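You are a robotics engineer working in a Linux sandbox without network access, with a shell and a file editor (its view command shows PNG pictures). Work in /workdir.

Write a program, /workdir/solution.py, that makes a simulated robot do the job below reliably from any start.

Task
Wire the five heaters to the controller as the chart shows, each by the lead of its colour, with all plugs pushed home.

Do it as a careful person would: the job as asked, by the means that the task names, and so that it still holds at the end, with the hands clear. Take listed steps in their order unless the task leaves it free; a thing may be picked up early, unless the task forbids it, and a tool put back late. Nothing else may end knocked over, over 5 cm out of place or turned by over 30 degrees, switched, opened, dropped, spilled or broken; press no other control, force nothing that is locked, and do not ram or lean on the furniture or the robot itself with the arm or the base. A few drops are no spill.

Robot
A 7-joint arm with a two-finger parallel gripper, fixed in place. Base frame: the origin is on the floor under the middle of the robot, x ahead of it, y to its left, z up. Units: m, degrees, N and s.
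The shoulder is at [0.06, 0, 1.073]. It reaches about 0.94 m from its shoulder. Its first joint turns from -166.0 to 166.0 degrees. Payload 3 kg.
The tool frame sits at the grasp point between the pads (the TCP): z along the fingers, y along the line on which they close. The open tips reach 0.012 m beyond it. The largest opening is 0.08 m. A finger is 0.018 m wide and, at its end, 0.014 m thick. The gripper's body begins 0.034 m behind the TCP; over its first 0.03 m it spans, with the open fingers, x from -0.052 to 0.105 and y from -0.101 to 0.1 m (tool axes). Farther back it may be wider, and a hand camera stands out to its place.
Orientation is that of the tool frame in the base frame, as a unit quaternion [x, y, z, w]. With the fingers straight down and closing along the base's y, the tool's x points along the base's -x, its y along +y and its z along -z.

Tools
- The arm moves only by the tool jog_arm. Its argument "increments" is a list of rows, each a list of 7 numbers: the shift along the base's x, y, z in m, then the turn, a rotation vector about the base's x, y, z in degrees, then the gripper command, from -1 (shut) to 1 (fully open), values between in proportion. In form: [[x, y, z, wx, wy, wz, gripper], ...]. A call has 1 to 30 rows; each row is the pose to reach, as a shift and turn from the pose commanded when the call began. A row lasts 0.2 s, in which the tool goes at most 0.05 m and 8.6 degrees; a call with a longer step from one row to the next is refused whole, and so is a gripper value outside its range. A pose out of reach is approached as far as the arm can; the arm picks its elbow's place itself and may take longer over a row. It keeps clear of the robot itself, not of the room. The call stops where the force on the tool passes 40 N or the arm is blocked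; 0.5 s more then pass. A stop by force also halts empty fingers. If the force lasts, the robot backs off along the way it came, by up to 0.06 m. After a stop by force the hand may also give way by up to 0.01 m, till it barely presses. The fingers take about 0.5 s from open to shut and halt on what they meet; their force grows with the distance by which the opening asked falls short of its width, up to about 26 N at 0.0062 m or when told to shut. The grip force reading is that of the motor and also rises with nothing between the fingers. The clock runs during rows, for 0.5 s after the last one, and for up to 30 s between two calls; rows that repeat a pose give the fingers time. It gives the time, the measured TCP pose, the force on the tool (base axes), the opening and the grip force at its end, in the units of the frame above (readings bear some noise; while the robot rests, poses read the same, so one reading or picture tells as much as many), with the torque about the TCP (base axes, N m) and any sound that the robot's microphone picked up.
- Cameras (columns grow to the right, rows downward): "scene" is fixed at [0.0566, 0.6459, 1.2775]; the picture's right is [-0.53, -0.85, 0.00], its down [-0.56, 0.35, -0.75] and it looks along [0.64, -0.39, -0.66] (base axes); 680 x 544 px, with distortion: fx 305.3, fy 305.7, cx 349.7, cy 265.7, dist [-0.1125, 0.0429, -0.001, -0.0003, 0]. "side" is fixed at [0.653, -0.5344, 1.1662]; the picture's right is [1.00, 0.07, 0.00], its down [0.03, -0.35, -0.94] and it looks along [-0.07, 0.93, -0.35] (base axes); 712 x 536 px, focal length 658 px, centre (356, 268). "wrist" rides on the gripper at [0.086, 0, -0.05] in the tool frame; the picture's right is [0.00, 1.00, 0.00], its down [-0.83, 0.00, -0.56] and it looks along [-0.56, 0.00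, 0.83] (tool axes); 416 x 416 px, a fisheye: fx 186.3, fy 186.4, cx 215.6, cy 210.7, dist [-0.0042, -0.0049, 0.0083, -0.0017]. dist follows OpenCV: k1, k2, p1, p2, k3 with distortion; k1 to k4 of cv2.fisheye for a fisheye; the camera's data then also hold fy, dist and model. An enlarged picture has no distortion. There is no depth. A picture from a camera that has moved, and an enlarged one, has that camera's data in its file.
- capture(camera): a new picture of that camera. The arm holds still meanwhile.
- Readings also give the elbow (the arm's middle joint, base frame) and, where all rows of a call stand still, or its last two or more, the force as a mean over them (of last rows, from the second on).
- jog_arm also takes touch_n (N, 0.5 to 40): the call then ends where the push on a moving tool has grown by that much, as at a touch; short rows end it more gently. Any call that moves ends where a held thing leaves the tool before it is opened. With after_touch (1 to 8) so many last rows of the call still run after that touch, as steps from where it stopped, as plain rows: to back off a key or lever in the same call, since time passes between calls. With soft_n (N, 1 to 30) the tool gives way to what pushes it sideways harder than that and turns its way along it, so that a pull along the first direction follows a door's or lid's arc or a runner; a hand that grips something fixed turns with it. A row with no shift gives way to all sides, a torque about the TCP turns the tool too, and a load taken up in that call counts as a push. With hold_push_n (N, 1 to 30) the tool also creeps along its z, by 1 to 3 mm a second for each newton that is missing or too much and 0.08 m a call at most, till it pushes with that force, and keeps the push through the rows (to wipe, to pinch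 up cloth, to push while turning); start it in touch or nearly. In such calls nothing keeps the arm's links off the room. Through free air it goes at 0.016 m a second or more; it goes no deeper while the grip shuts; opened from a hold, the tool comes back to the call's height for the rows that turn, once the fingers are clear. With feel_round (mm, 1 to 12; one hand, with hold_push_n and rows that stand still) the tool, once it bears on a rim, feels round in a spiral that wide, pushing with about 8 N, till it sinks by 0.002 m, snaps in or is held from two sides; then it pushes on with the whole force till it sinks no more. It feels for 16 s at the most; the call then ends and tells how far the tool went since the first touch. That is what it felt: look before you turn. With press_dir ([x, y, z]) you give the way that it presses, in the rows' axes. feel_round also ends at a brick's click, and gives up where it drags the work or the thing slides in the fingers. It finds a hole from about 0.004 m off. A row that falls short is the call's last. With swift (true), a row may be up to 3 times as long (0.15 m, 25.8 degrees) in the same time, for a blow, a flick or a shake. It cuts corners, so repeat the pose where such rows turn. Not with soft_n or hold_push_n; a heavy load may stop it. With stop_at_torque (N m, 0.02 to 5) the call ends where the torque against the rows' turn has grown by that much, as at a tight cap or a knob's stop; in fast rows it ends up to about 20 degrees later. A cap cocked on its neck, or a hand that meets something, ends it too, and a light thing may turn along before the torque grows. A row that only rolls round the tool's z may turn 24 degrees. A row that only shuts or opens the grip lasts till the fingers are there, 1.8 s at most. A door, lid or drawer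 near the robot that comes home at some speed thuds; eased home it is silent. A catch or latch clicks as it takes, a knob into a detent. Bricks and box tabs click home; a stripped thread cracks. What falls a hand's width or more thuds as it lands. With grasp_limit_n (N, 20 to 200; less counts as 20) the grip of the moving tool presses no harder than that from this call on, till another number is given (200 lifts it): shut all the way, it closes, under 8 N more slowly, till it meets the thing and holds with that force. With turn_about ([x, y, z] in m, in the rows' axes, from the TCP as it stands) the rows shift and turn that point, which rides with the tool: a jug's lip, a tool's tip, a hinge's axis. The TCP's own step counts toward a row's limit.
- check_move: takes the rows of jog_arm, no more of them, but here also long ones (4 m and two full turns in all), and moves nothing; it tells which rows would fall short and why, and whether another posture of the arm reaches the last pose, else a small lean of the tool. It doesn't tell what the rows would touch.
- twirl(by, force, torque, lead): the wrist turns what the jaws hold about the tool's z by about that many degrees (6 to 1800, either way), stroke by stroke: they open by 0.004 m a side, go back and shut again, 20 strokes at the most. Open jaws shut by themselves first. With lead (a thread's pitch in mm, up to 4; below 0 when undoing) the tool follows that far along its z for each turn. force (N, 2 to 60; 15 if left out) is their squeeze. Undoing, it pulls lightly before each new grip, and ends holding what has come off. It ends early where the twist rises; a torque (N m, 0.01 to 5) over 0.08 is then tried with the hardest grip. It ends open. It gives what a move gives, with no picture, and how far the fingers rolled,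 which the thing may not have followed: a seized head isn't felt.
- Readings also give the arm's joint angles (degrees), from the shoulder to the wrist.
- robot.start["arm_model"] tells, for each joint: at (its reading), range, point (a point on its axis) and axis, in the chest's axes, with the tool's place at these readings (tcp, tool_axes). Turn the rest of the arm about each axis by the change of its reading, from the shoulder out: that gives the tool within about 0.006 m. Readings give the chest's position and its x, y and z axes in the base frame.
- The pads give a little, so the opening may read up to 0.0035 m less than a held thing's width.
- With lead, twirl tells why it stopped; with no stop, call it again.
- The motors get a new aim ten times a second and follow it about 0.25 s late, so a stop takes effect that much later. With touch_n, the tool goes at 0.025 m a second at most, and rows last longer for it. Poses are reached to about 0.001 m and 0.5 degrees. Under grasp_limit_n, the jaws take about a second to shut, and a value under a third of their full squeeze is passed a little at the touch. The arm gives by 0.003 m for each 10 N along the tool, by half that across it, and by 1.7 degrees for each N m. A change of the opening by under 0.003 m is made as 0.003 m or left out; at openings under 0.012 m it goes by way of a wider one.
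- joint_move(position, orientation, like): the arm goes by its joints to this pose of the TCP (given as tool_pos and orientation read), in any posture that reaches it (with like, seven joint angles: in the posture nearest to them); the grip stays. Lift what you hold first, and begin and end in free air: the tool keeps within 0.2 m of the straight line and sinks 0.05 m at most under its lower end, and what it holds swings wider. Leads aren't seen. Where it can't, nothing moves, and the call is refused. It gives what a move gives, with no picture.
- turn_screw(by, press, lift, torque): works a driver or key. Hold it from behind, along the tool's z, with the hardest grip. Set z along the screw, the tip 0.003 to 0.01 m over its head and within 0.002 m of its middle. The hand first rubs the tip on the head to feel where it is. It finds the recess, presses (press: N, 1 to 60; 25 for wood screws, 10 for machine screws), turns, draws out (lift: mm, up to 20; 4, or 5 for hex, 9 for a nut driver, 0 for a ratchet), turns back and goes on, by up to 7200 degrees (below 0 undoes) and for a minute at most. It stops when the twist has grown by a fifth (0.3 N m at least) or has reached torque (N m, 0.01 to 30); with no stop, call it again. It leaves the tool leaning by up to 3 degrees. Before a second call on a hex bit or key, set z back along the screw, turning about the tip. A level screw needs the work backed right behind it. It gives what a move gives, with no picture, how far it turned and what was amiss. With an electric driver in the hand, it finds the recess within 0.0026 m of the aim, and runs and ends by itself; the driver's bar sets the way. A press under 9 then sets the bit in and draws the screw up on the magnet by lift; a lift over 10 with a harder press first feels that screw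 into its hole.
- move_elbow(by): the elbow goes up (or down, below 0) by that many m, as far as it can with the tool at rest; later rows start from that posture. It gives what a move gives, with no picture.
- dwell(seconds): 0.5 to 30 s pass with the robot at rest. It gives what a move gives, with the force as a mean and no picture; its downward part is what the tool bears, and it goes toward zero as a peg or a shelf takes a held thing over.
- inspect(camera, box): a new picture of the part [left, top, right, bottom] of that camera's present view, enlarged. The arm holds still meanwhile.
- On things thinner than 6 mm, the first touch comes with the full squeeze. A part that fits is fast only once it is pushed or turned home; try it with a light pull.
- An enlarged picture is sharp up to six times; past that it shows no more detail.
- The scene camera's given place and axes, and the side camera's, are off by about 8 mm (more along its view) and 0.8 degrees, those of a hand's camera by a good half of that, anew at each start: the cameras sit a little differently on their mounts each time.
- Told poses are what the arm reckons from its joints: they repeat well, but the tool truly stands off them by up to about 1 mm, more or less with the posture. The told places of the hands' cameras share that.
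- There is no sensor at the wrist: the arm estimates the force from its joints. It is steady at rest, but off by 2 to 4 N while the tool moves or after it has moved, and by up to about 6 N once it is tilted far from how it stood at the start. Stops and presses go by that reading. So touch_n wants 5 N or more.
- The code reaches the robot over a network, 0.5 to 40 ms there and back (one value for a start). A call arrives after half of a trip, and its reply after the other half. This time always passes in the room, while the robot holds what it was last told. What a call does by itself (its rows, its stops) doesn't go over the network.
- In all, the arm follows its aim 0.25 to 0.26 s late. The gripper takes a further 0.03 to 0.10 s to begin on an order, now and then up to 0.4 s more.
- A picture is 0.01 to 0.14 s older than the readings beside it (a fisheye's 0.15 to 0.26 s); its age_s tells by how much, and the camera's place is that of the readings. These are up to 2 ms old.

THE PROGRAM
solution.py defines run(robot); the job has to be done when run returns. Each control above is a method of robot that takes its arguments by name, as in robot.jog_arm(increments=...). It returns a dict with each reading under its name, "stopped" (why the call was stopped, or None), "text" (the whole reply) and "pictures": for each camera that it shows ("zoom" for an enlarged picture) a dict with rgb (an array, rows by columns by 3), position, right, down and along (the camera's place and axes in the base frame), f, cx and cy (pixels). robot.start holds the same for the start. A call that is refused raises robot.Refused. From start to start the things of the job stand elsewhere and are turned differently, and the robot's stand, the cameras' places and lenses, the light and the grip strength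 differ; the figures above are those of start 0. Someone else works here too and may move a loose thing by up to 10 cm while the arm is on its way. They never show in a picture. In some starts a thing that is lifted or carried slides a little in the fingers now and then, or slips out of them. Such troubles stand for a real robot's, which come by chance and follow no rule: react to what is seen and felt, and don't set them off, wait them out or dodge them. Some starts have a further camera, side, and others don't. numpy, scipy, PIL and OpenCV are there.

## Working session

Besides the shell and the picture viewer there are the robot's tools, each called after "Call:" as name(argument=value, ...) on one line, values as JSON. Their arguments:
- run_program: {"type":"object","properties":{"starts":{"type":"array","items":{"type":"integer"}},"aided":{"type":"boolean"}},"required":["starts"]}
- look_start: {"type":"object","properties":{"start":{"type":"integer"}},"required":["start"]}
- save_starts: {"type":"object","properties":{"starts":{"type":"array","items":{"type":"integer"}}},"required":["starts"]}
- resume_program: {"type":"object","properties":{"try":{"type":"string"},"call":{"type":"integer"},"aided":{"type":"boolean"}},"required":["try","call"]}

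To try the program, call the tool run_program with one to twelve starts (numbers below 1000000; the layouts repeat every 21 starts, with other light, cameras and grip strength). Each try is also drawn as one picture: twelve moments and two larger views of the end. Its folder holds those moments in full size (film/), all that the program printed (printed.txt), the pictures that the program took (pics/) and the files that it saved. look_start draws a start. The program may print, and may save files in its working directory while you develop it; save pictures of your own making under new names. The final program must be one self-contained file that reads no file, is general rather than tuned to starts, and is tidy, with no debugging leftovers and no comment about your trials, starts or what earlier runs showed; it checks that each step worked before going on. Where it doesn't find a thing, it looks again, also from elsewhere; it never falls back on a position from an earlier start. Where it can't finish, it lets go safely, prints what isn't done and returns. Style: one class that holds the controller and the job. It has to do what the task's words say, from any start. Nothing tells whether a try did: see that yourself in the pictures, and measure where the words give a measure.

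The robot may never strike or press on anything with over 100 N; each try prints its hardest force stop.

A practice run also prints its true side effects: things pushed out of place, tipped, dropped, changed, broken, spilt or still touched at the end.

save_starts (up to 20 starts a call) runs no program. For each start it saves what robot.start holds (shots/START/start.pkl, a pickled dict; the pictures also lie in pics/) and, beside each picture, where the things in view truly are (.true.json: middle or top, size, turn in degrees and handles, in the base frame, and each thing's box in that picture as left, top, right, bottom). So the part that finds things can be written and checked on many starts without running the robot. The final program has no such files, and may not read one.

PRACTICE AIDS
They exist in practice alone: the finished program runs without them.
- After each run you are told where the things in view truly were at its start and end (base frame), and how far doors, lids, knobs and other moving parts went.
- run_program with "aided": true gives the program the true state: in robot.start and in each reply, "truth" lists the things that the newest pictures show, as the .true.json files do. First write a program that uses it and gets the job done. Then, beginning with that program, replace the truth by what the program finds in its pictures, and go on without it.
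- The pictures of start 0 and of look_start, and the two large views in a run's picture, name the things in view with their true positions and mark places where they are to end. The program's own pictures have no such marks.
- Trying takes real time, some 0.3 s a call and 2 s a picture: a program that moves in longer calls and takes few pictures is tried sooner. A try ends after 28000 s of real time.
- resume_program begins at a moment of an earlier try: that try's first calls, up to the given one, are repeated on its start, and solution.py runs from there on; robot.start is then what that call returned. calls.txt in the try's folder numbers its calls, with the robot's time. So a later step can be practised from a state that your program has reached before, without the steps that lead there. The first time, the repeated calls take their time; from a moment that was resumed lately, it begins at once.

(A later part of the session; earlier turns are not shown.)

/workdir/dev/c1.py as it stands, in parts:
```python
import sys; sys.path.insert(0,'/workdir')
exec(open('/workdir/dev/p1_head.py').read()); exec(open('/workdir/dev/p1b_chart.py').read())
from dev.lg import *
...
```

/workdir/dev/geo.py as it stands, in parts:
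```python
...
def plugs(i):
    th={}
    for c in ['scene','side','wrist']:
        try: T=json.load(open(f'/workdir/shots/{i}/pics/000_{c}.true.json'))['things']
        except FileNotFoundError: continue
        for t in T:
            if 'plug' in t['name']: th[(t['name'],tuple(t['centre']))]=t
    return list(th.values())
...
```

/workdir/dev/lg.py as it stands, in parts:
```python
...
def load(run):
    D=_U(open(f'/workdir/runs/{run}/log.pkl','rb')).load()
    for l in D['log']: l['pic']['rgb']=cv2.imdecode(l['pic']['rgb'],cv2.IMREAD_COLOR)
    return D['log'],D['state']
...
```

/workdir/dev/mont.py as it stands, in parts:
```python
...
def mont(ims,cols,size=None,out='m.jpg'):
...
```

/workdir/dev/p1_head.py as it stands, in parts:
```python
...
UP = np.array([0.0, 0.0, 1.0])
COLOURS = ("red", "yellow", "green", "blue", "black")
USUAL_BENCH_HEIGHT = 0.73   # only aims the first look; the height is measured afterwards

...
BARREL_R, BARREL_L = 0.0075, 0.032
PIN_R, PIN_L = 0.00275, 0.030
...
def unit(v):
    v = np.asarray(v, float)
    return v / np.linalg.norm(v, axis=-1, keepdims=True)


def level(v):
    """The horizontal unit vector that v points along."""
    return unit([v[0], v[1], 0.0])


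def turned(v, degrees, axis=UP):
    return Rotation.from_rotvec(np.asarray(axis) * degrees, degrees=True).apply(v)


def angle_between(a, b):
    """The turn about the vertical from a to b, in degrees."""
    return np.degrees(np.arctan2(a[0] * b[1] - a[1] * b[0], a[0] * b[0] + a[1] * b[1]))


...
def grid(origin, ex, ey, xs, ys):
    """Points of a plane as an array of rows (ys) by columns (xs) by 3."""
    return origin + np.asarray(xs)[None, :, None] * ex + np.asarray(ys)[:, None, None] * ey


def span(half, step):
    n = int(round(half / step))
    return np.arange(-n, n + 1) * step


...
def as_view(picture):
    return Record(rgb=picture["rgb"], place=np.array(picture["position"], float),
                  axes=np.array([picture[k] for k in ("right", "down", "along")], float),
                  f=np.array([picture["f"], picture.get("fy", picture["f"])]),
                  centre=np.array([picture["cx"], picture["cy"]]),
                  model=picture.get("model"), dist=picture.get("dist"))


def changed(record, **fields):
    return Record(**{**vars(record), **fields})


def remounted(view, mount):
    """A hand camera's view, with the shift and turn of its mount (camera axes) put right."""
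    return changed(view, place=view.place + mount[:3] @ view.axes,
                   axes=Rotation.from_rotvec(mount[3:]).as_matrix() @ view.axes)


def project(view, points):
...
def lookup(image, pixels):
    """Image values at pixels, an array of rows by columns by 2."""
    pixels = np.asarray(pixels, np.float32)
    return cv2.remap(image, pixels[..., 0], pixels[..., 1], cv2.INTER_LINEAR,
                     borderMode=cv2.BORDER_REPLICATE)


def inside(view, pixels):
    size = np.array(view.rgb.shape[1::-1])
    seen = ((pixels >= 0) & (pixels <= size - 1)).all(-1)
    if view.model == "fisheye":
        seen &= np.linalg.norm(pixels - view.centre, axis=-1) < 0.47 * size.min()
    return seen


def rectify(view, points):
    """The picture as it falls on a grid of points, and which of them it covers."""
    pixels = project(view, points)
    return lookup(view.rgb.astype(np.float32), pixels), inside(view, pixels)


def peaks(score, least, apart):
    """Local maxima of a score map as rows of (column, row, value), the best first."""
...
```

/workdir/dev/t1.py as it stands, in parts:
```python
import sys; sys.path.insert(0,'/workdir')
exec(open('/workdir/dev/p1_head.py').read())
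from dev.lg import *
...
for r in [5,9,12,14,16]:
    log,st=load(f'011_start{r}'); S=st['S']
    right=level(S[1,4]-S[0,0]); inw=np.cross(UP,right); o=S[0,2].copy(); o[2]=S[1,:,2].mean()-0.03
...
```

View /workdir/m.jpg

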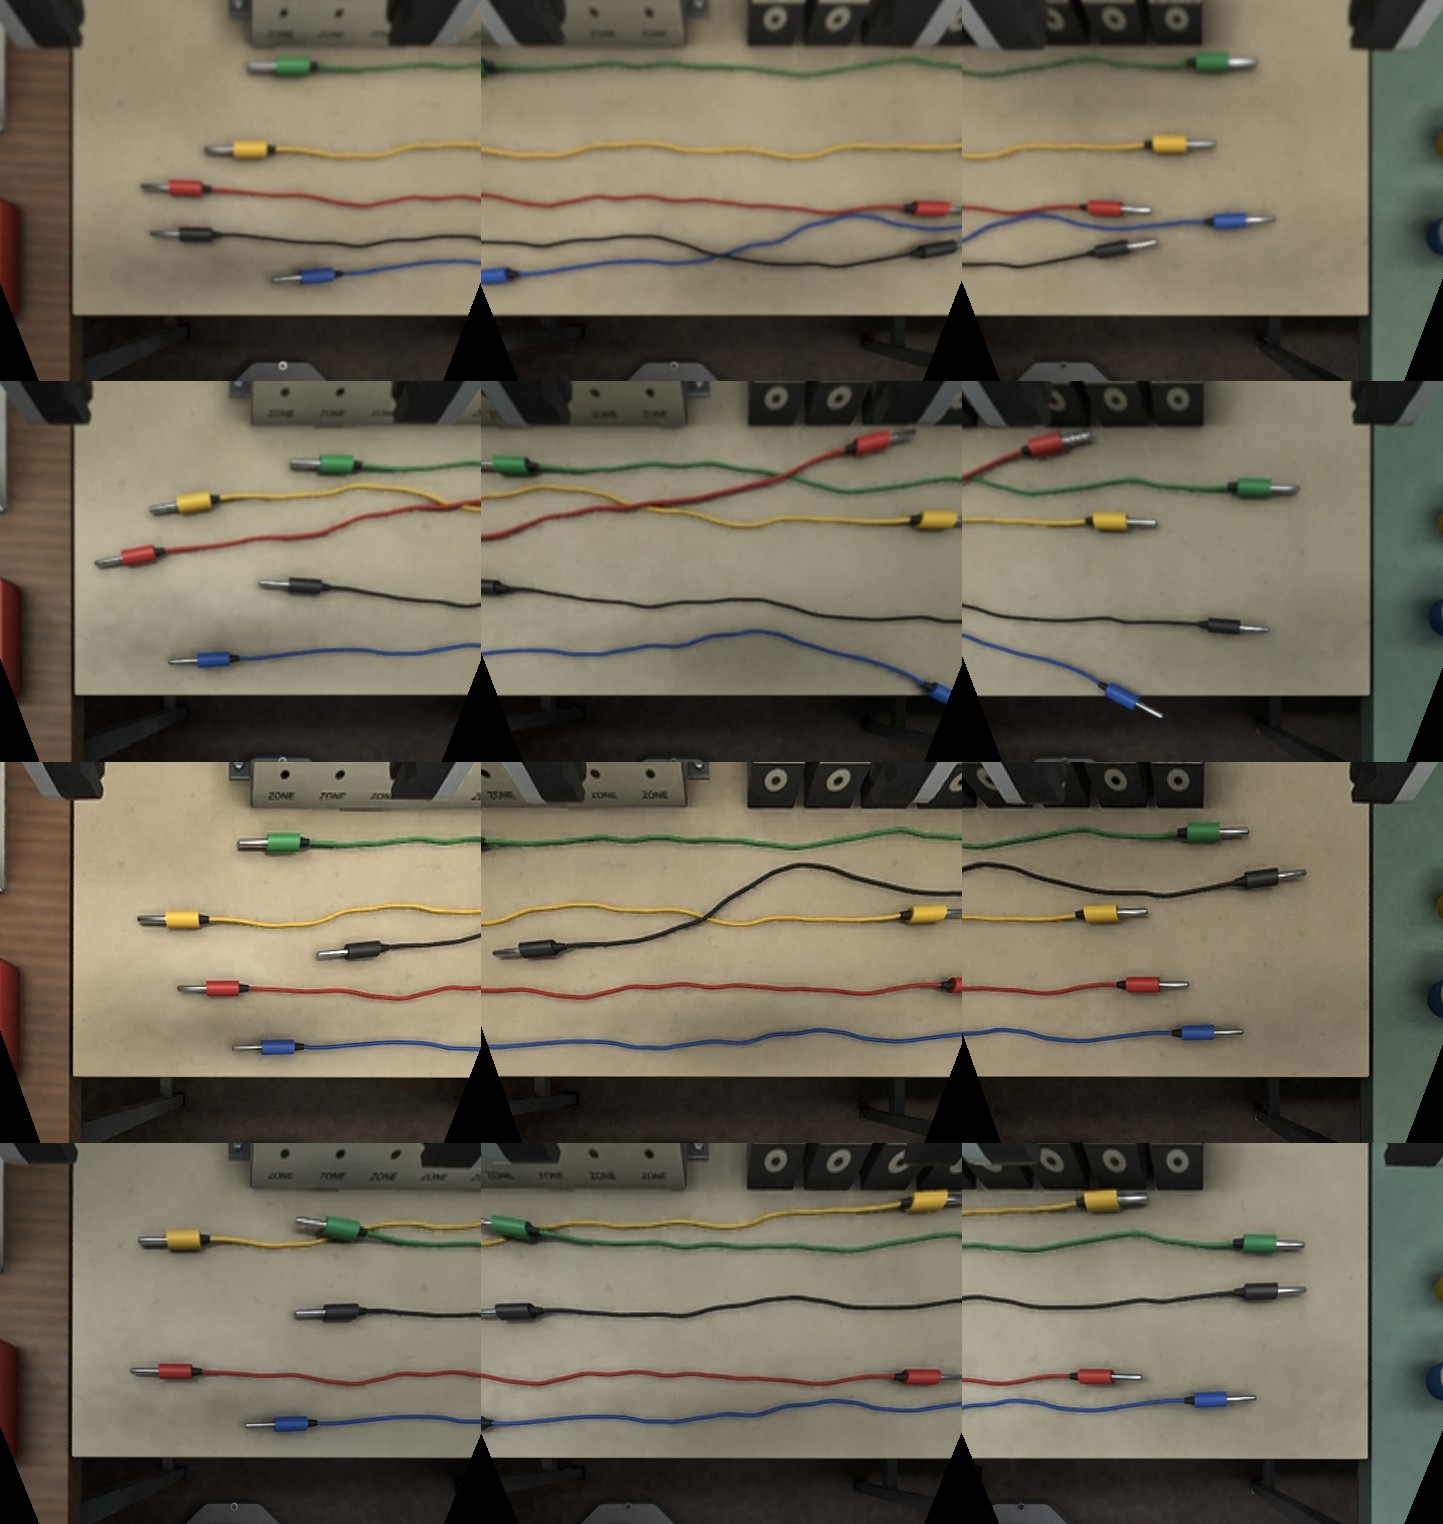

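```bash
cd /workdir; cat > dev/t2.py <<'EOF'
import sys; sys.path.insert(0,'/workdir')
exec(open('/workdir/dev/p1_head.py').read())
from dev.lg import *
from dev.geo import plugs
import collections
st_=collections.defaultdict(list)
for r in [5,9,12,14,16]:
    log,st=load(f'011_start{r}'); S=st['S']
    right=level(S[1,4]-S[0,0]); inw=np.cross(UP,right); o=S[0,2].copy(); o[2]=S[1,:,2].mean()-0.03
    for l,s in zip([l for l in log if l['tag']=='top'],(-0.14,0.165,0.47)):
        v=remounted(as_view(l['pic']),st['mount'])
        tab=np.median(rectify(v,grid(o+s*right-0.14*inw,right,-inw,span(.15,.003),span(.11,.003)))[0].reshape(-1,3),0)
        st_['table'].append(tab)
        for p in plugs(r):
            c=np.array(p['centre']); ss=(c-o)@right
            if abs(ss-s)<0.16:
                c=c+right*0.009*(1 if ss<0.15 else -1)
                px=rectify(v,grid(c,right,inw,span(.008,.002),span(.005,.001)))[0].reshape(-1,3)
                st_[p['name']].append(np.log(px/tab))
print(np.array(st_['table'])[::3])
for k,v in st_.items():
    if k=='table': continue
    a=np.concatenate(v); b=a.mean(1); c=a-b[:,None]
    print(k,len(v),'bright',np.percentile(b,[5,50,95]).round(2),'chroma',np.median(c,0).round(2),'norm',np.percentile(np.linalg.norm(c,axis=1),[5,50,95]).round(2),'cos',np.percentile(unit(c)@unit(np.median(c,0)),[2,10]).round(2))
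EOF
python dev/t2.py
```

```text
[[129.75   119.2734  98.    ]
 [136.1113 129.0625 109.1172]
 [154.4375 140.9336 114.8164]
 [119.6738 114.9688 100.4668]
 [133.0977 125.3125 106.    ]]
red plug 11 bright [-1.05 -0.58 -0.24] chroma [ 0.59 -0.33 -0.26] norm [0.52 0.73 0.87] cos [0.64 0.99]
yellow plug 10 bright [-0.57 -0.06  0.13] chroma [ 0.33  0.19 -0.51] norm [0.51 0.65 0.79] cos [0.77 1.  ]
blue plug 10 bright [-1.04 -0.57 -0.23] chroma [-0.56 -0.09  0.66] norm [0.54 0.87 1.03] cos [0.83 1.  ]
green plug 10 bright [-1.01 -0.48 -0.25] chroma [-0.35  0.33  0.03] norm [0.4  0.48 0.56] cos [0.98 1.  ]
black plug 10 bright [-1.58 -1.02 -0.58] chroma [-0.1  -0.03  0.13] norm [0.06 0.17 0.19] cos [0.9  0.99]
```

```bash
cd /workdir; cat > dev/p1c_plugs.py <<'EOF'


# ---------------------------------------------------------------- finding plugs

def colour_shares(ratios):
    """How far (0 to 1) each of COLOURS fits, for RGB values given as ratios to the bench top's."""
    logs = np.log(np.asarray(ratios, np.float32) + 0.04)
    bright = logs.mean(-1, keepdims=True)
    along = (logs - bright) @ unit(TINTS).T.astype(np.float32)
    across = np.sqrt(np.maximum(((logs - bright) ** 2).sum(-1, keepdims=True) - along ** 2, 0))
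    hues = np.clip(2.2 * (along - across) / np.linalg.norm(TINTS, axis=1) - 0.55, 0, 1)
    dark = np.clip((1.5 * np.minimum(along[..., 3:], 0.15) - bright - 0.55) / 0.3, 0, 1)
    return np.concatenate([hues, dark * (1 - hues.max(-1, keepdims=True))], -1).astype(np.float32)


def with_shares(view, ground):
    ratios = cv2.GaussianBlur(view.rgb.astype(np.float32), (0, 0), 0.6) / ground.astype(np.float32)
    shares = colour_shares(ratios)
    return changed(view, ratios=ratios, shares={c: shares[..., k].copy() for k, c in enumerate(COLOURS)})


def patch(xs, ys):
    return np.array(list(itertools.product(xs, ys)), float)


# A plug from above, in mm from the barrel's middle towards the pin: where, what, how much it counts.
PLUG_PATTERN = ((patch(range(-14, 15, 4), (-6, -3, 0, 3, 6)), "own", 1.0),
                (patch(range(-14, 15, 7), (-13, -11, 11, 13)), "own", -0.6),
                (patch((20, 23), (-6, -3, 3, 6)), "own", -0.4),
                (patch((-23, -21), (-8, -6, 6, 8)), "own", -0.3),
                (patch(range(24, 42, 4), (-1, 1)), "own", -0.2),
                (patch((-24, -22, -20), (-2, 0, 2)), "black", 0.25),
                (patch((19, 21, 23), (-2, 0, 2)), "black", -0.15),
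                (patch(range(-40, -29, 3), (0,)), "own", 0.25))


def match_plug(own, black, spot):
    """The best fit of a plug near a spot of two maps with 1 mm pixels: (score, place, angle)."""
    angles = np.radians(np.arange(0, 360, 5))
    turns = np.array([[np.cos(angles), np.sin(angles)], [-np.sin(angles), np.cos(angles)]]).transpose(2, 0, 1)
    middles = spot + patch(range(-10, 11, 2), (-1.5, 0, 1.5)) @ turns
    score = 0
    for points, kind, weight in PLUG_PATTERN:
        pixels = middles[:, :, None] + (points @ turns)[:, None]
        values = lookup(own if kind == "own" else black, pixels.reshape(len(angles), -1, 2))
        score = score + weight * values.reshape(pixels.shape[:3]).mean(2)
    k, m = np.unravel_index(score.argmax(), score.shape)
    return score[k, m], middles[k, m], angles[k]


def find_plugs(view, points, maps):
    """Plugs in colour maps that lie on a grid of points with 1 mm steps."""
    ex, ey = unit(points[0, 1] - points[0, 0]), unit(points[1, 0] - points[0, 0])
    found = []
    for colour, own in maps.items():
        for x, y, _ in peaks(cv2.GaussianBlur(own, (0, 0), 5), 0.5, 6)[:12]:
            score, (x, y), angle = match_plug(own, maps["black"], np.array([x, y]))
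            found.append(Record(colour=colour, score=score, view=view, axis=np.cos(angle) * ex + np.sin(angle) * ey,
                                centre=points[0, 0] + 0.001 * (x * ex + y * ey)))
    return found
EOF
python - <<'EOF'
s=open('/workdir/dev/p1_head.py').read()
s=s.replace('''USUAL_BENCH_HEIGHT =''','''# Log RGB, less its mean, of the first four of them against the bench top.
TINTS = np.array([[0.59, -0.33, -0.26], [0.33, 0.19, -0.52], [-0.36, 0.33, 0.03], [-0.57, -0.09, 0.66]])
USUAL_BENCH_HEIGHT =''',1)
open('/workdir/dev/p1_head.py','w').write(s)
EOF
cat > dev/t3.py <<'EOF'
import sys,time; sys.path.insert(0,'/workdir')
for f in ('p1_head','p1b_chart','p1c_plugs'): exec(open(f'/workdir/dev/{f}.py').read())
from dev.lg import *
from dev.geo import plugs
ims=[]
BG=np.array([[0,0,255],[0,255,255],[0,200,0],[255,0,0],[0,0,0]],float)
for r in [5,9,12,14,16]:
    log,st=load(f'011_start{r}'); S=st['S']
    right=level(S[1,4]-S[0,0]); inw=np.cross(UP,right); o=S[0,2].copy(); o[2]=S[1,:,2].mean()-0.03
    for l,s in zip([l for l in log if l['tag']=='top'],(-0.14,0.165,0.47)):
        v=remounted(as_view(l['pic']),st['mount'])
        tab=np.median(rectify(v,grid(o+s*right-0.14*inw,right,-inw,span(.15,.003),span(.11,.003)))[0].reshape(-1,3),0)
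        t0=time.time()
        v=with_shares(v,tab)
        pts=grid(o+s*right-0.16*inw+0.0075*UP,right,-inw,span(.23,.001),span(.17,.001)); px=project(v,pts)
        b=(pts-o)@np.array([right,inw]).T
        on=(b[...,0]>-.305)&(b[...,0]<.634)&(b[...,1]>-.272)&(b[...,1]<-.008)
        maps={c:lookup(m,px)*inside(v,px)*(on if c=='black' else 1) for c,m in v.shares.items()}
        F=find_plugs(v,pts,maps)
        sh=np.stack(list(maps.values()),-1); im=np.clip(200*(1-sh.sum(-1,keepdims=True))+sh@BG,0,255).astype(np.uint8)
        out=[]
        for p in F:
            q=[t for t in plugs(r) if p.colour in t['name']]
            e=min(((np.array(t['centre'])-p.centre-0.01*p.axis)[:2] for t in q),key=np.linalg.norm)
            out.append(f"{p.colour[:3]} {p.score:.2f} {np.linalg.norm(e)*1000:.0f}")
            xy=lambda P:(int((P-pts[0,0])@right*1000),int(-(P-pts[0,0])@inw*1000))
            if p.score>0.5: cv2.arrowedLine(im,xy(p.centre),xy(p.centre+.046*p.axis),(255,0,255),1)
        print(r,s,tab.round(),round(time.time()-t0,2),' | '.join(out))
        ims.append(im)
mont(ims[3:],3,None,'m.jpg')
EOF
python dev/t3.py
```

```text
5 -0.14 [130. 119.  98.] 0.12 red 1.31 1 | yel 1.29 1 | gre 1.23 1 | blu 1.28 2 | bla 1.41 1
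5 0.165 [134. 123. 101.] 0.08 red 1.31 2 | bla 1.07 29
5 0.47 [125. 115.  94.] 0.1 red 1.19 1 | yel 1.33 1 | gre 1.27 1 | blu 1.27 2 | bla 1.41 1 | bla 0.64 192
9 -0.14 [136. 129. 109.] 0.1 red 1.36 1 | yel 1.41 2 | gre 1.33 3 | blu 1.32 3 | bla 1.26 3
9 0.165 [119. 114.  96.] 0.1 red 1.39 5 | yel 0.89 17 | yel 0.57 292 | gre 1.28 2 | blu 1.07 1 | bla 0.70 134
9 0.47 [116. 111.  93.] 0.1 red 1.28 2 | yel 1.30 1 | gre 1.31 2 | blu 1.44 1 | bla 1.40 2 | bla 0.55 143
12 -0.14 [154. 141. 115.] 0.09 red 1.41 1 | yel 1.41 1 | gre 1.35 2 | blu 1.40 1 | bla 1.35 1
12 0.165 [137. 125. 102.] 0.08 yel 1.35 3 | bla 1.18 1
12 0.47 [113. 104.  85.] 0.1 red 1.43 1 | yel 1.38 1 | gre 1.38 2 | blu 1.44 1 | bla 1.32 1 | bla 0.66 114
14 -0.14 [120. 115. 100.] 0.1 red 1.38 1 | yel 1.38 1 | gre 1.33 5 | blu 1.35 1 | bla 1.26 1 | bla 0.75 91 | bla 0.72 76
14 0.165 [121. 116. 101.] 0.1 red 1.42 2 | yel 1.01 1 | gre 1.13 7 | bla 1.18 2 | bla 0.72 90
14 0.47 [123. 118. 102.] 0.11 red 1.38 2 | yel 0.99 2 | gre 1.38 0 | blu 1.40 1 | bla 1.36 1 | bla 0.56 69 | bla 0.43 168
16 -0.14 [133. 125. 106.] 0.11 red 1.43 0 | yel 1.22 1 | yel 0.65 215 | gre 1.31 1 | blu 1.40 1 | bla 1.18 2 | bla 0.66 100 | bla 0.49 86
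16 0.165 [135. 126. 105.] 0.11 red 1.27 2 | yel 1.29 17 | yel 0.57 250 | yel 0.52 74 | gre 1.29 4 | blu 1.31 3 | bla 0.62 161 | bla 0.50 211
16 0.47 [123. 115.  95.] 0.12 red 0.95 2 | yel 1.14 8 | gre 1.33 1 | blu 1.33 1 | bla 1.35 2 | bla 0.67 165
```

View /workdir/m.jpg

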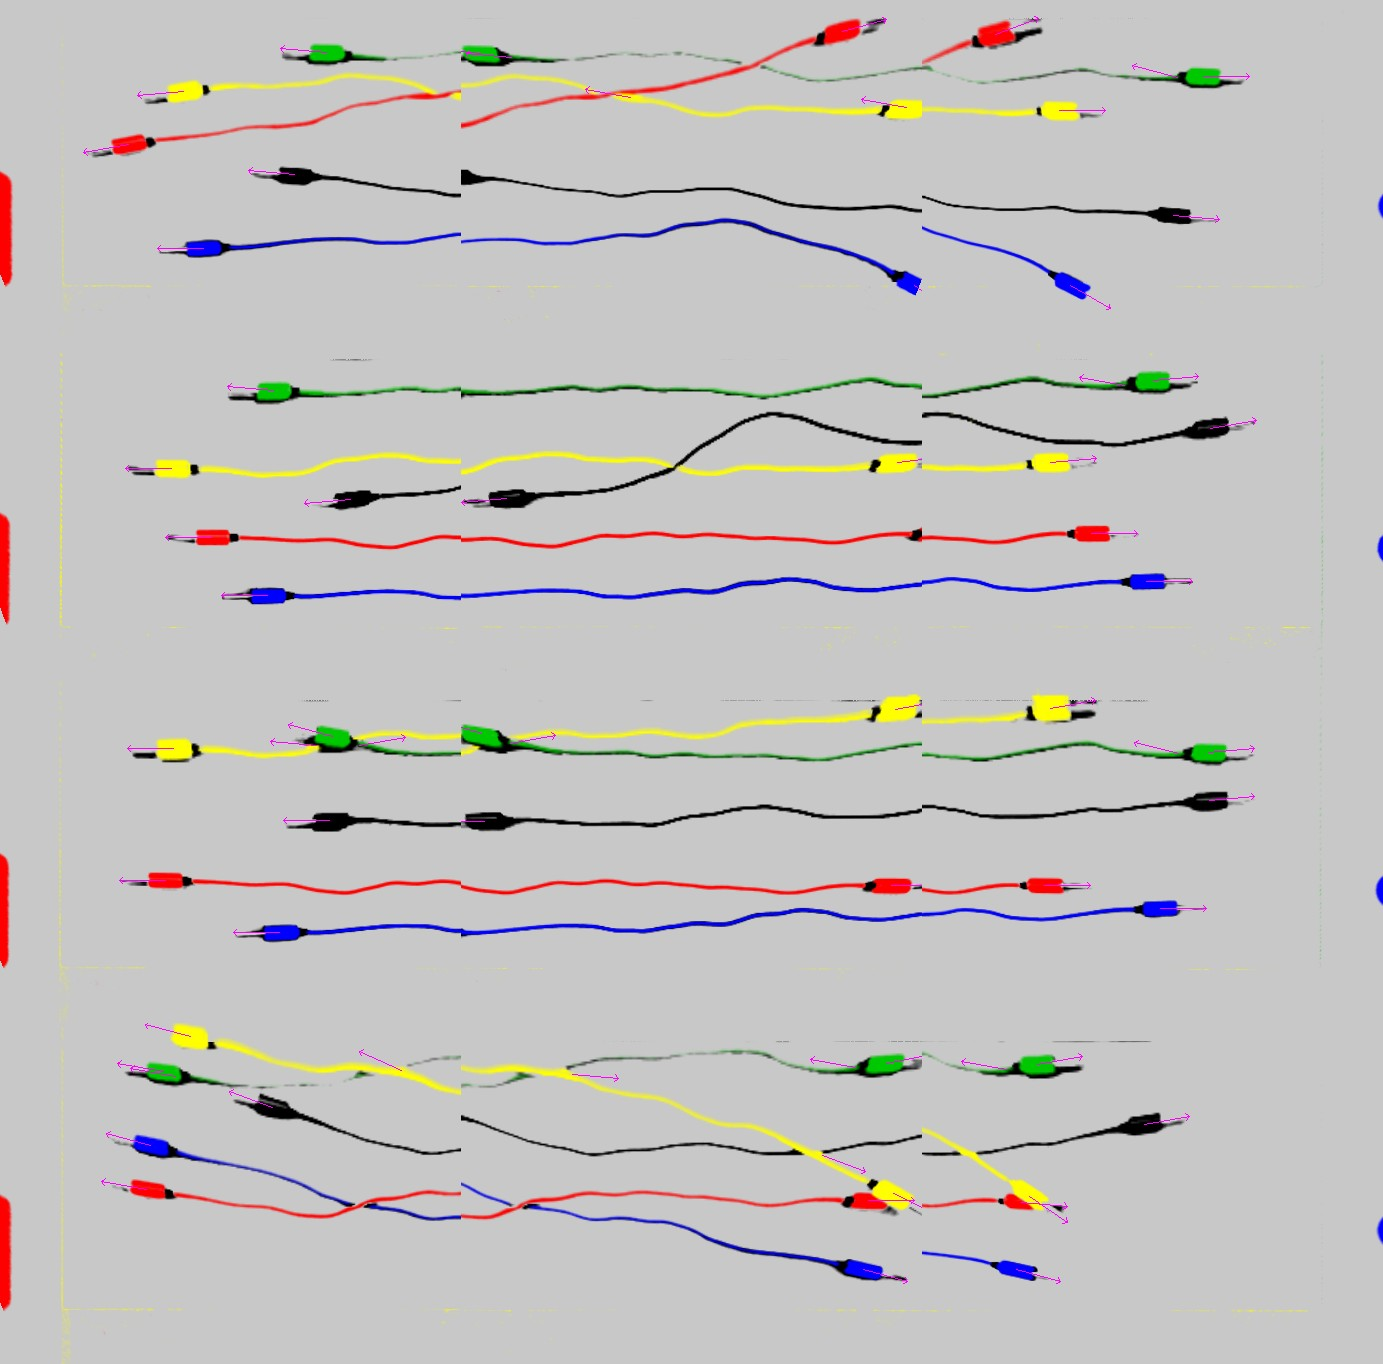

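```bash
cd /workdir; python - <<'EOF'
s=open('/workdir/dev/p1c_plugs.py').read()
s=s.replace('''    hues = np.clip(2.2 * (along - across) / np.linalg.norm(TINTS, axis=1) - 0.55, 0, 1)
    dark = np.clip((1.5 * np.minimum(along[..., 3:], 0.15) - bright - 0.55) / 0.3, 0, 1)
''','''    hues = np.clip(2.2 * (along - 0.8 * across) / np.linalg.norm(TINTS, axis=1) - [0.6, 0.8, 0.4, 0.65], 0, 1)
    hues[..., 1:2] *= np.clip((bright + 1.0) / 0.4, 0, 1)
    dark = np.clip((2.5 * np.minimum(along[..., 3:], 0.15) - bright - 0.65) / 0.3, 0, 1)
''')
s+='''

def frame_about(axis):
    """Rows: the axis, the level direction to its left, and the one above it."""
    left = unit(np.cross(UP, axis))
    return np.array([axis, left, np.cross(axis, left)])


def outline(view, centre, axis):
    """Points all along a barrel's outline (in its own frame), their pixels and outward normals."""
    turn = np.linspace(0, 2 * np.pi, 48, endpoint=False)
    rims = np.array([(x * BARREL_L / 2, BARREL_R * np.cos(a), BARREL_R * np.sin(a)) for x in (-1, 1) for a in turn])
    pixels = project(view, centre + rims @ frame_about(axis))
    hull = cv2.convexHull(pixels.astype(np.float32), returnPoints=False).ravel()
    hull = np.append(hull, hull[0])
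    steps = np.diff(pixels[hull], axis=0)
    way = np.append(0, np.cumsum(np.linalg.norm(steps, axis=1)))
    at = np.linspace(0, way[-1], 90, endpoint=False)
    points, spots = (np.column_stack([np.interp(at, way, c) for c in table[hull].T]) for table in (rims, pixels))
    normals = unit(steps[np.searchsorted(way, at, "right") - 1])[:, ::-1] * [1, -1]
    return points, spots, normals * np.sign(((spots - spots.mean(0)) * normals).sum(1))[:, None]


def find_edges(view, colour, spots, normals, reach, width):
    """Along each normal, the offset in pixels at which that colour ends, and how clear an edge it is."""
    step = width / 2
    offsets = span(reach + 3 * step, step)
    pixels = spots[:, None] + offsets[None, :, None] * normals[:, None]
    share, ratios = lookup(view.shares[colour], pixels), np.sqrt(lookup(view.ratios, pixels))
    change = np.linalg.norm(ratios[:, 4:-2] - ratios[:, 2:-4], axis=2)
    strength = change * np.clip(share[:, :-6] - share[:, 6:], 0, 1)
    best = (strength * (1 - 0.4 * (offsets[3:-3] / reach) ** 2)).argmax(1)
    near = np.abs(np.arange(change.shape[1]) - best[:, None]) <= 2
    weights = near * change ** 3 + 1e-12
    return weights @ offsets[3:-3] / weights.sum(1), np.clip(strength.max(1) / 0.1 - 0.3, 0, 1)


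def fit_barrel(views, colour, centre, axis, slack):
    """Fit a barrel's outline to the pictures. slack: how far it may be along, aside and above the
    guess (m) and turned to the side and up (radians). Gives centre, axis and each picture's support."""
    frame, slack = frame_about(axis), np.array(slack)

    def pose(x):
        return centre + x[:3] @ frame, unit(np.append(1, x[3:]) @ frame)

    def misses(x, edges):
        middle, way = pose(x)
        return [((project(view, middle + points @ frame_about(way)) - found) * normals).sum(1) / width
                for view, points, found, normals, _, width in edges]

    def residuals(x, edges):
        return np.concatenate([m * e[4] for m, e in zip(misses(x, edges), edges)] + [x / slack])

    x = np.zeros(5)
    for reach in (0.006, 0.004, 0.0025, 0.0015, 0.001):
        edges = []
        for view in views:
            scale = view.f[0] / np.linalg.norm(centre - view.place)
            width = max(1.2, 0.0003 * scale)
            points, spots, normals = outline(view, *pose(x))
            offsets, clear = find_edges(view, colour, spots, normals, max(reach * scale, 2 * width), width)
            edges.append((view, points, spots + offsets[:, None] * normals, normals, clear * inside(view, spots), width))
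        x = least_squares(residuals, x, args=(edges,), x_scale=slack, loss="cauchy", f_scale=reach / 0.0015).x
    return *pose(x), [np.mean(e[4] * (np.abs(m) < 1.5)) for m, e in zip(misses(x, edges), edges)]
'''
open('/workdir/dev/p1c_plugs.py','w').write(s)
EOF
cat > dev/fitshow.py <<'EOF'
def draw_fit(view,colour,c,a,pad=1.3,size=300):
    _,sp,nm=outline(view,c,a); m=sp.mean(0); h=max(np.ptp(sp,axis=0))*pad*.62+6; k=size/(2*h)
    M=np.array([[k,0,size/2-k*m[0]],[0,k,size/2-k*m[1]]])
    im=cv2.warpAffine(cv2.convertScaleAbs(view.rgb[...,::-1].copy(),alpha=1.4),M,(size,size),flags=cv2.INTER_CUBIC)
    for p in sp: cv2.circle(im,tuple(((p*k+M[:,2])*16).astype(int)),12,(255,0,255),-1,cv2.LINE_AA,4)
    for x in (BARREL_L/2+PIN_L,):
        p=project(view,c+x*a); cv2.circle(im,tuple(((p*k+M[:,2])*16).astype(int)),40,(0,255,255),1,cv2.LINE_AA,4)
    return cv2.rotate(im,cv2.ROTATE_180)
EOF
cat > dev/t4.py <<'EOF'
import sys,time; sys.path.insert(0,'/workdir')
for f in ('p1_head','p1b_chart','p1c_plugs','fitshow'): exec(open(f'/workdir/dev/{f}.py').read())
from dev.lg import *
mount=np.r_[np.array([-0.5987,1.0998,-2.1385])/1000,np.radians([0.2039,-0.7037,-0.0209])]
log,_=load('005_start0'); tab=np.median([l for l in log if l['tag']=='top'][0]['pic']['rgb'][170:190,180:240].reshape(-1,3),0); print(tab)
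ims=[]; u=unit([1,-1,0]); v0=unit([1,1,0])
def go(l,col,c,a,slack):
    v=with_shares(remounted(as_view(l['pic']),mount),tab); t=time.time()
    c2,a2,sup=fit_barrel([v],col,c,a,slack); R=Rotation.from_quat(l['orientation']).as_matrix()
    print(c2,round(angle_between([1,0,0],a2),1),round(np.degrees(np.arcsin(a2[2])),1),np.round(sup,2),'in tool',((c2-l['tool_pos'])@R*1000).round(1),round(time.time()-t,2))
    ims.append(draw_fit(v,col,c2,a2)); return c2,a2
log,_=load('006_start0')
for l in log:
    if l['box']:
        c,a=go(l,'red',l['tool_pos']-0.009*UP+0.002*v0,v0,(.004,.002,.003,.03,.15)); print('  tip',c+0.046*a)
log,_=load('010_start0'); L=[l for l in log if l['box']]
d=turned([1,0,0],-38); go(L[1],'yellow',np.array([0.795,0.272,.737])-0.01*d+[.002,.001,0],turned(d,5),(.005,.005,.003,.15,.08))
d=turned([1,0,0],-18); go(L[5],'yellow',np.array([0.713,0.188,.738])-0.01*d,d,(.005,.005,.003,.15,.08))
d=turned([1,0,0],-43); go(L[5],'red',np.array([0.67,0.172,.738])-0.01*d,d,(.005,.005,.003,.15,.08))
mont(ims,5,None,'m.jpg')
EOF
python dev/t3.py | cut -c1-170; python dev/t4.py
```

```text
5 -0.14 [130. 119.  98.] 0.19 red 1.25 1 | yel 1.11 2 | gre 1.27 1 | blu 1.24 2 | bla 1.39 1
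5 0.165 [134. 123. 101.] 0.15 red 1.29 2 | bla 1.08 29 | bla 0.74 197
5 0.47 [125. 115.  94.] 0.15 red 1.12 1 | yel 1.17 1 | gre 1.32 1 | blu 1.23 1 | bla 1.33 2
9 -0.14 [136. 129. 109.] 0.16 red 1.33 1 | yel 1.21 2 | gre 1.38 3 | blu 1.29 3 | bla 1.27 3
9 0.165 [119. 114.  96.] 0.17 red 1.38 5 | yel 0.96 15 | gre 1.30 2 | blu 1.06 1 | bla 0.53 147 | bla 0.56 141
9 0.47 [116. 111.  93.] 0.16 red 1.23 3 | yel 1.23 3 | gre 1.36 3 | blu 1.42 1 | bla 1.40 2
12 -0.14 [154. 141. 115.] 0.18 red 1.40 1 | yel 1.28 3 | gre 1.40 1 | blu 1.39 1 | bla 1.38 2
12 0.165 [137. 125. 102.] 0.16 yel 1.33 2 | bla 1.29 2
12 0.47 [113. 104.  85.] 0.16 red 1.43 1 | yel 1.28 1 | gre 1.43 2 | blu 1.43 1 | bla 1.43 1 | bla 0.58 113
14 -0.14 [120. 115. 100.] 0.14 red 1.37 1 | yel 1.25 0 | gre 1.34 5 | blu 1.32 1 | bla 1.27 2
14 0.165 [121. 116. 101.] 0.15 red 1.42 3 | yel 1.22 2 | gre 1.09 4 | bla 1.23 3 | bla 0.65 76
14 0.47 [123. 118. 102.] 0.15 red 1.35 2 | yel 1.14 0 | gre 1.42 1 | blu 1.38 1 | bla 1.41 1
16 -0.14 [133. 125. 106.] 0.24 red 1.42 1 | yel 1.16 1 | gre 1.38 1 | blu 1.37 1 | bla 1.28 1 | bla 0.53 102 | bla 0.52 62
16 0.165 [135. 126. 105.] 0.26 red 1.28 3 | yel 1.29 15 | gre 1.34 3 | blu 1.28 3 | bla 0.58 214 | bla 0.48 163
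16 0.47 [123. 115.  95.] 0.2 red 0.90 2 | yel 1.06 10 | gre 1.36 2 | blu 1.31 1 | bla 1.43 2
[127. 114.  94.]
[0.4486 0.5792 0.7646] 46.1 -0.9 [0.86] in tool [ 1.2 -0.8 10.9] 0.02
  tip [0.4805 0.6124 0.7639]
[0.4669 0.599  0.7642] 46.0 -0.6 [0.83] in tool [ 1.1 -0.8 11. ] 0.02
  tip [0.4989 0.6321 0.7637]
[0.7897 0.2789 0.736 ] -41.1 1.3 [0.88] in tool [-1.5 -1.7 62. ] 0.05
[0.706  0.1951 0.7353] -22.4 -0.3 [0.71] in tool [28.  -2.  73.4] 0.04
[0.6654 0.1818 0.7353] -45.3 1.8 [0.82] in tool [50.  32.7 61.6] 0.02
```

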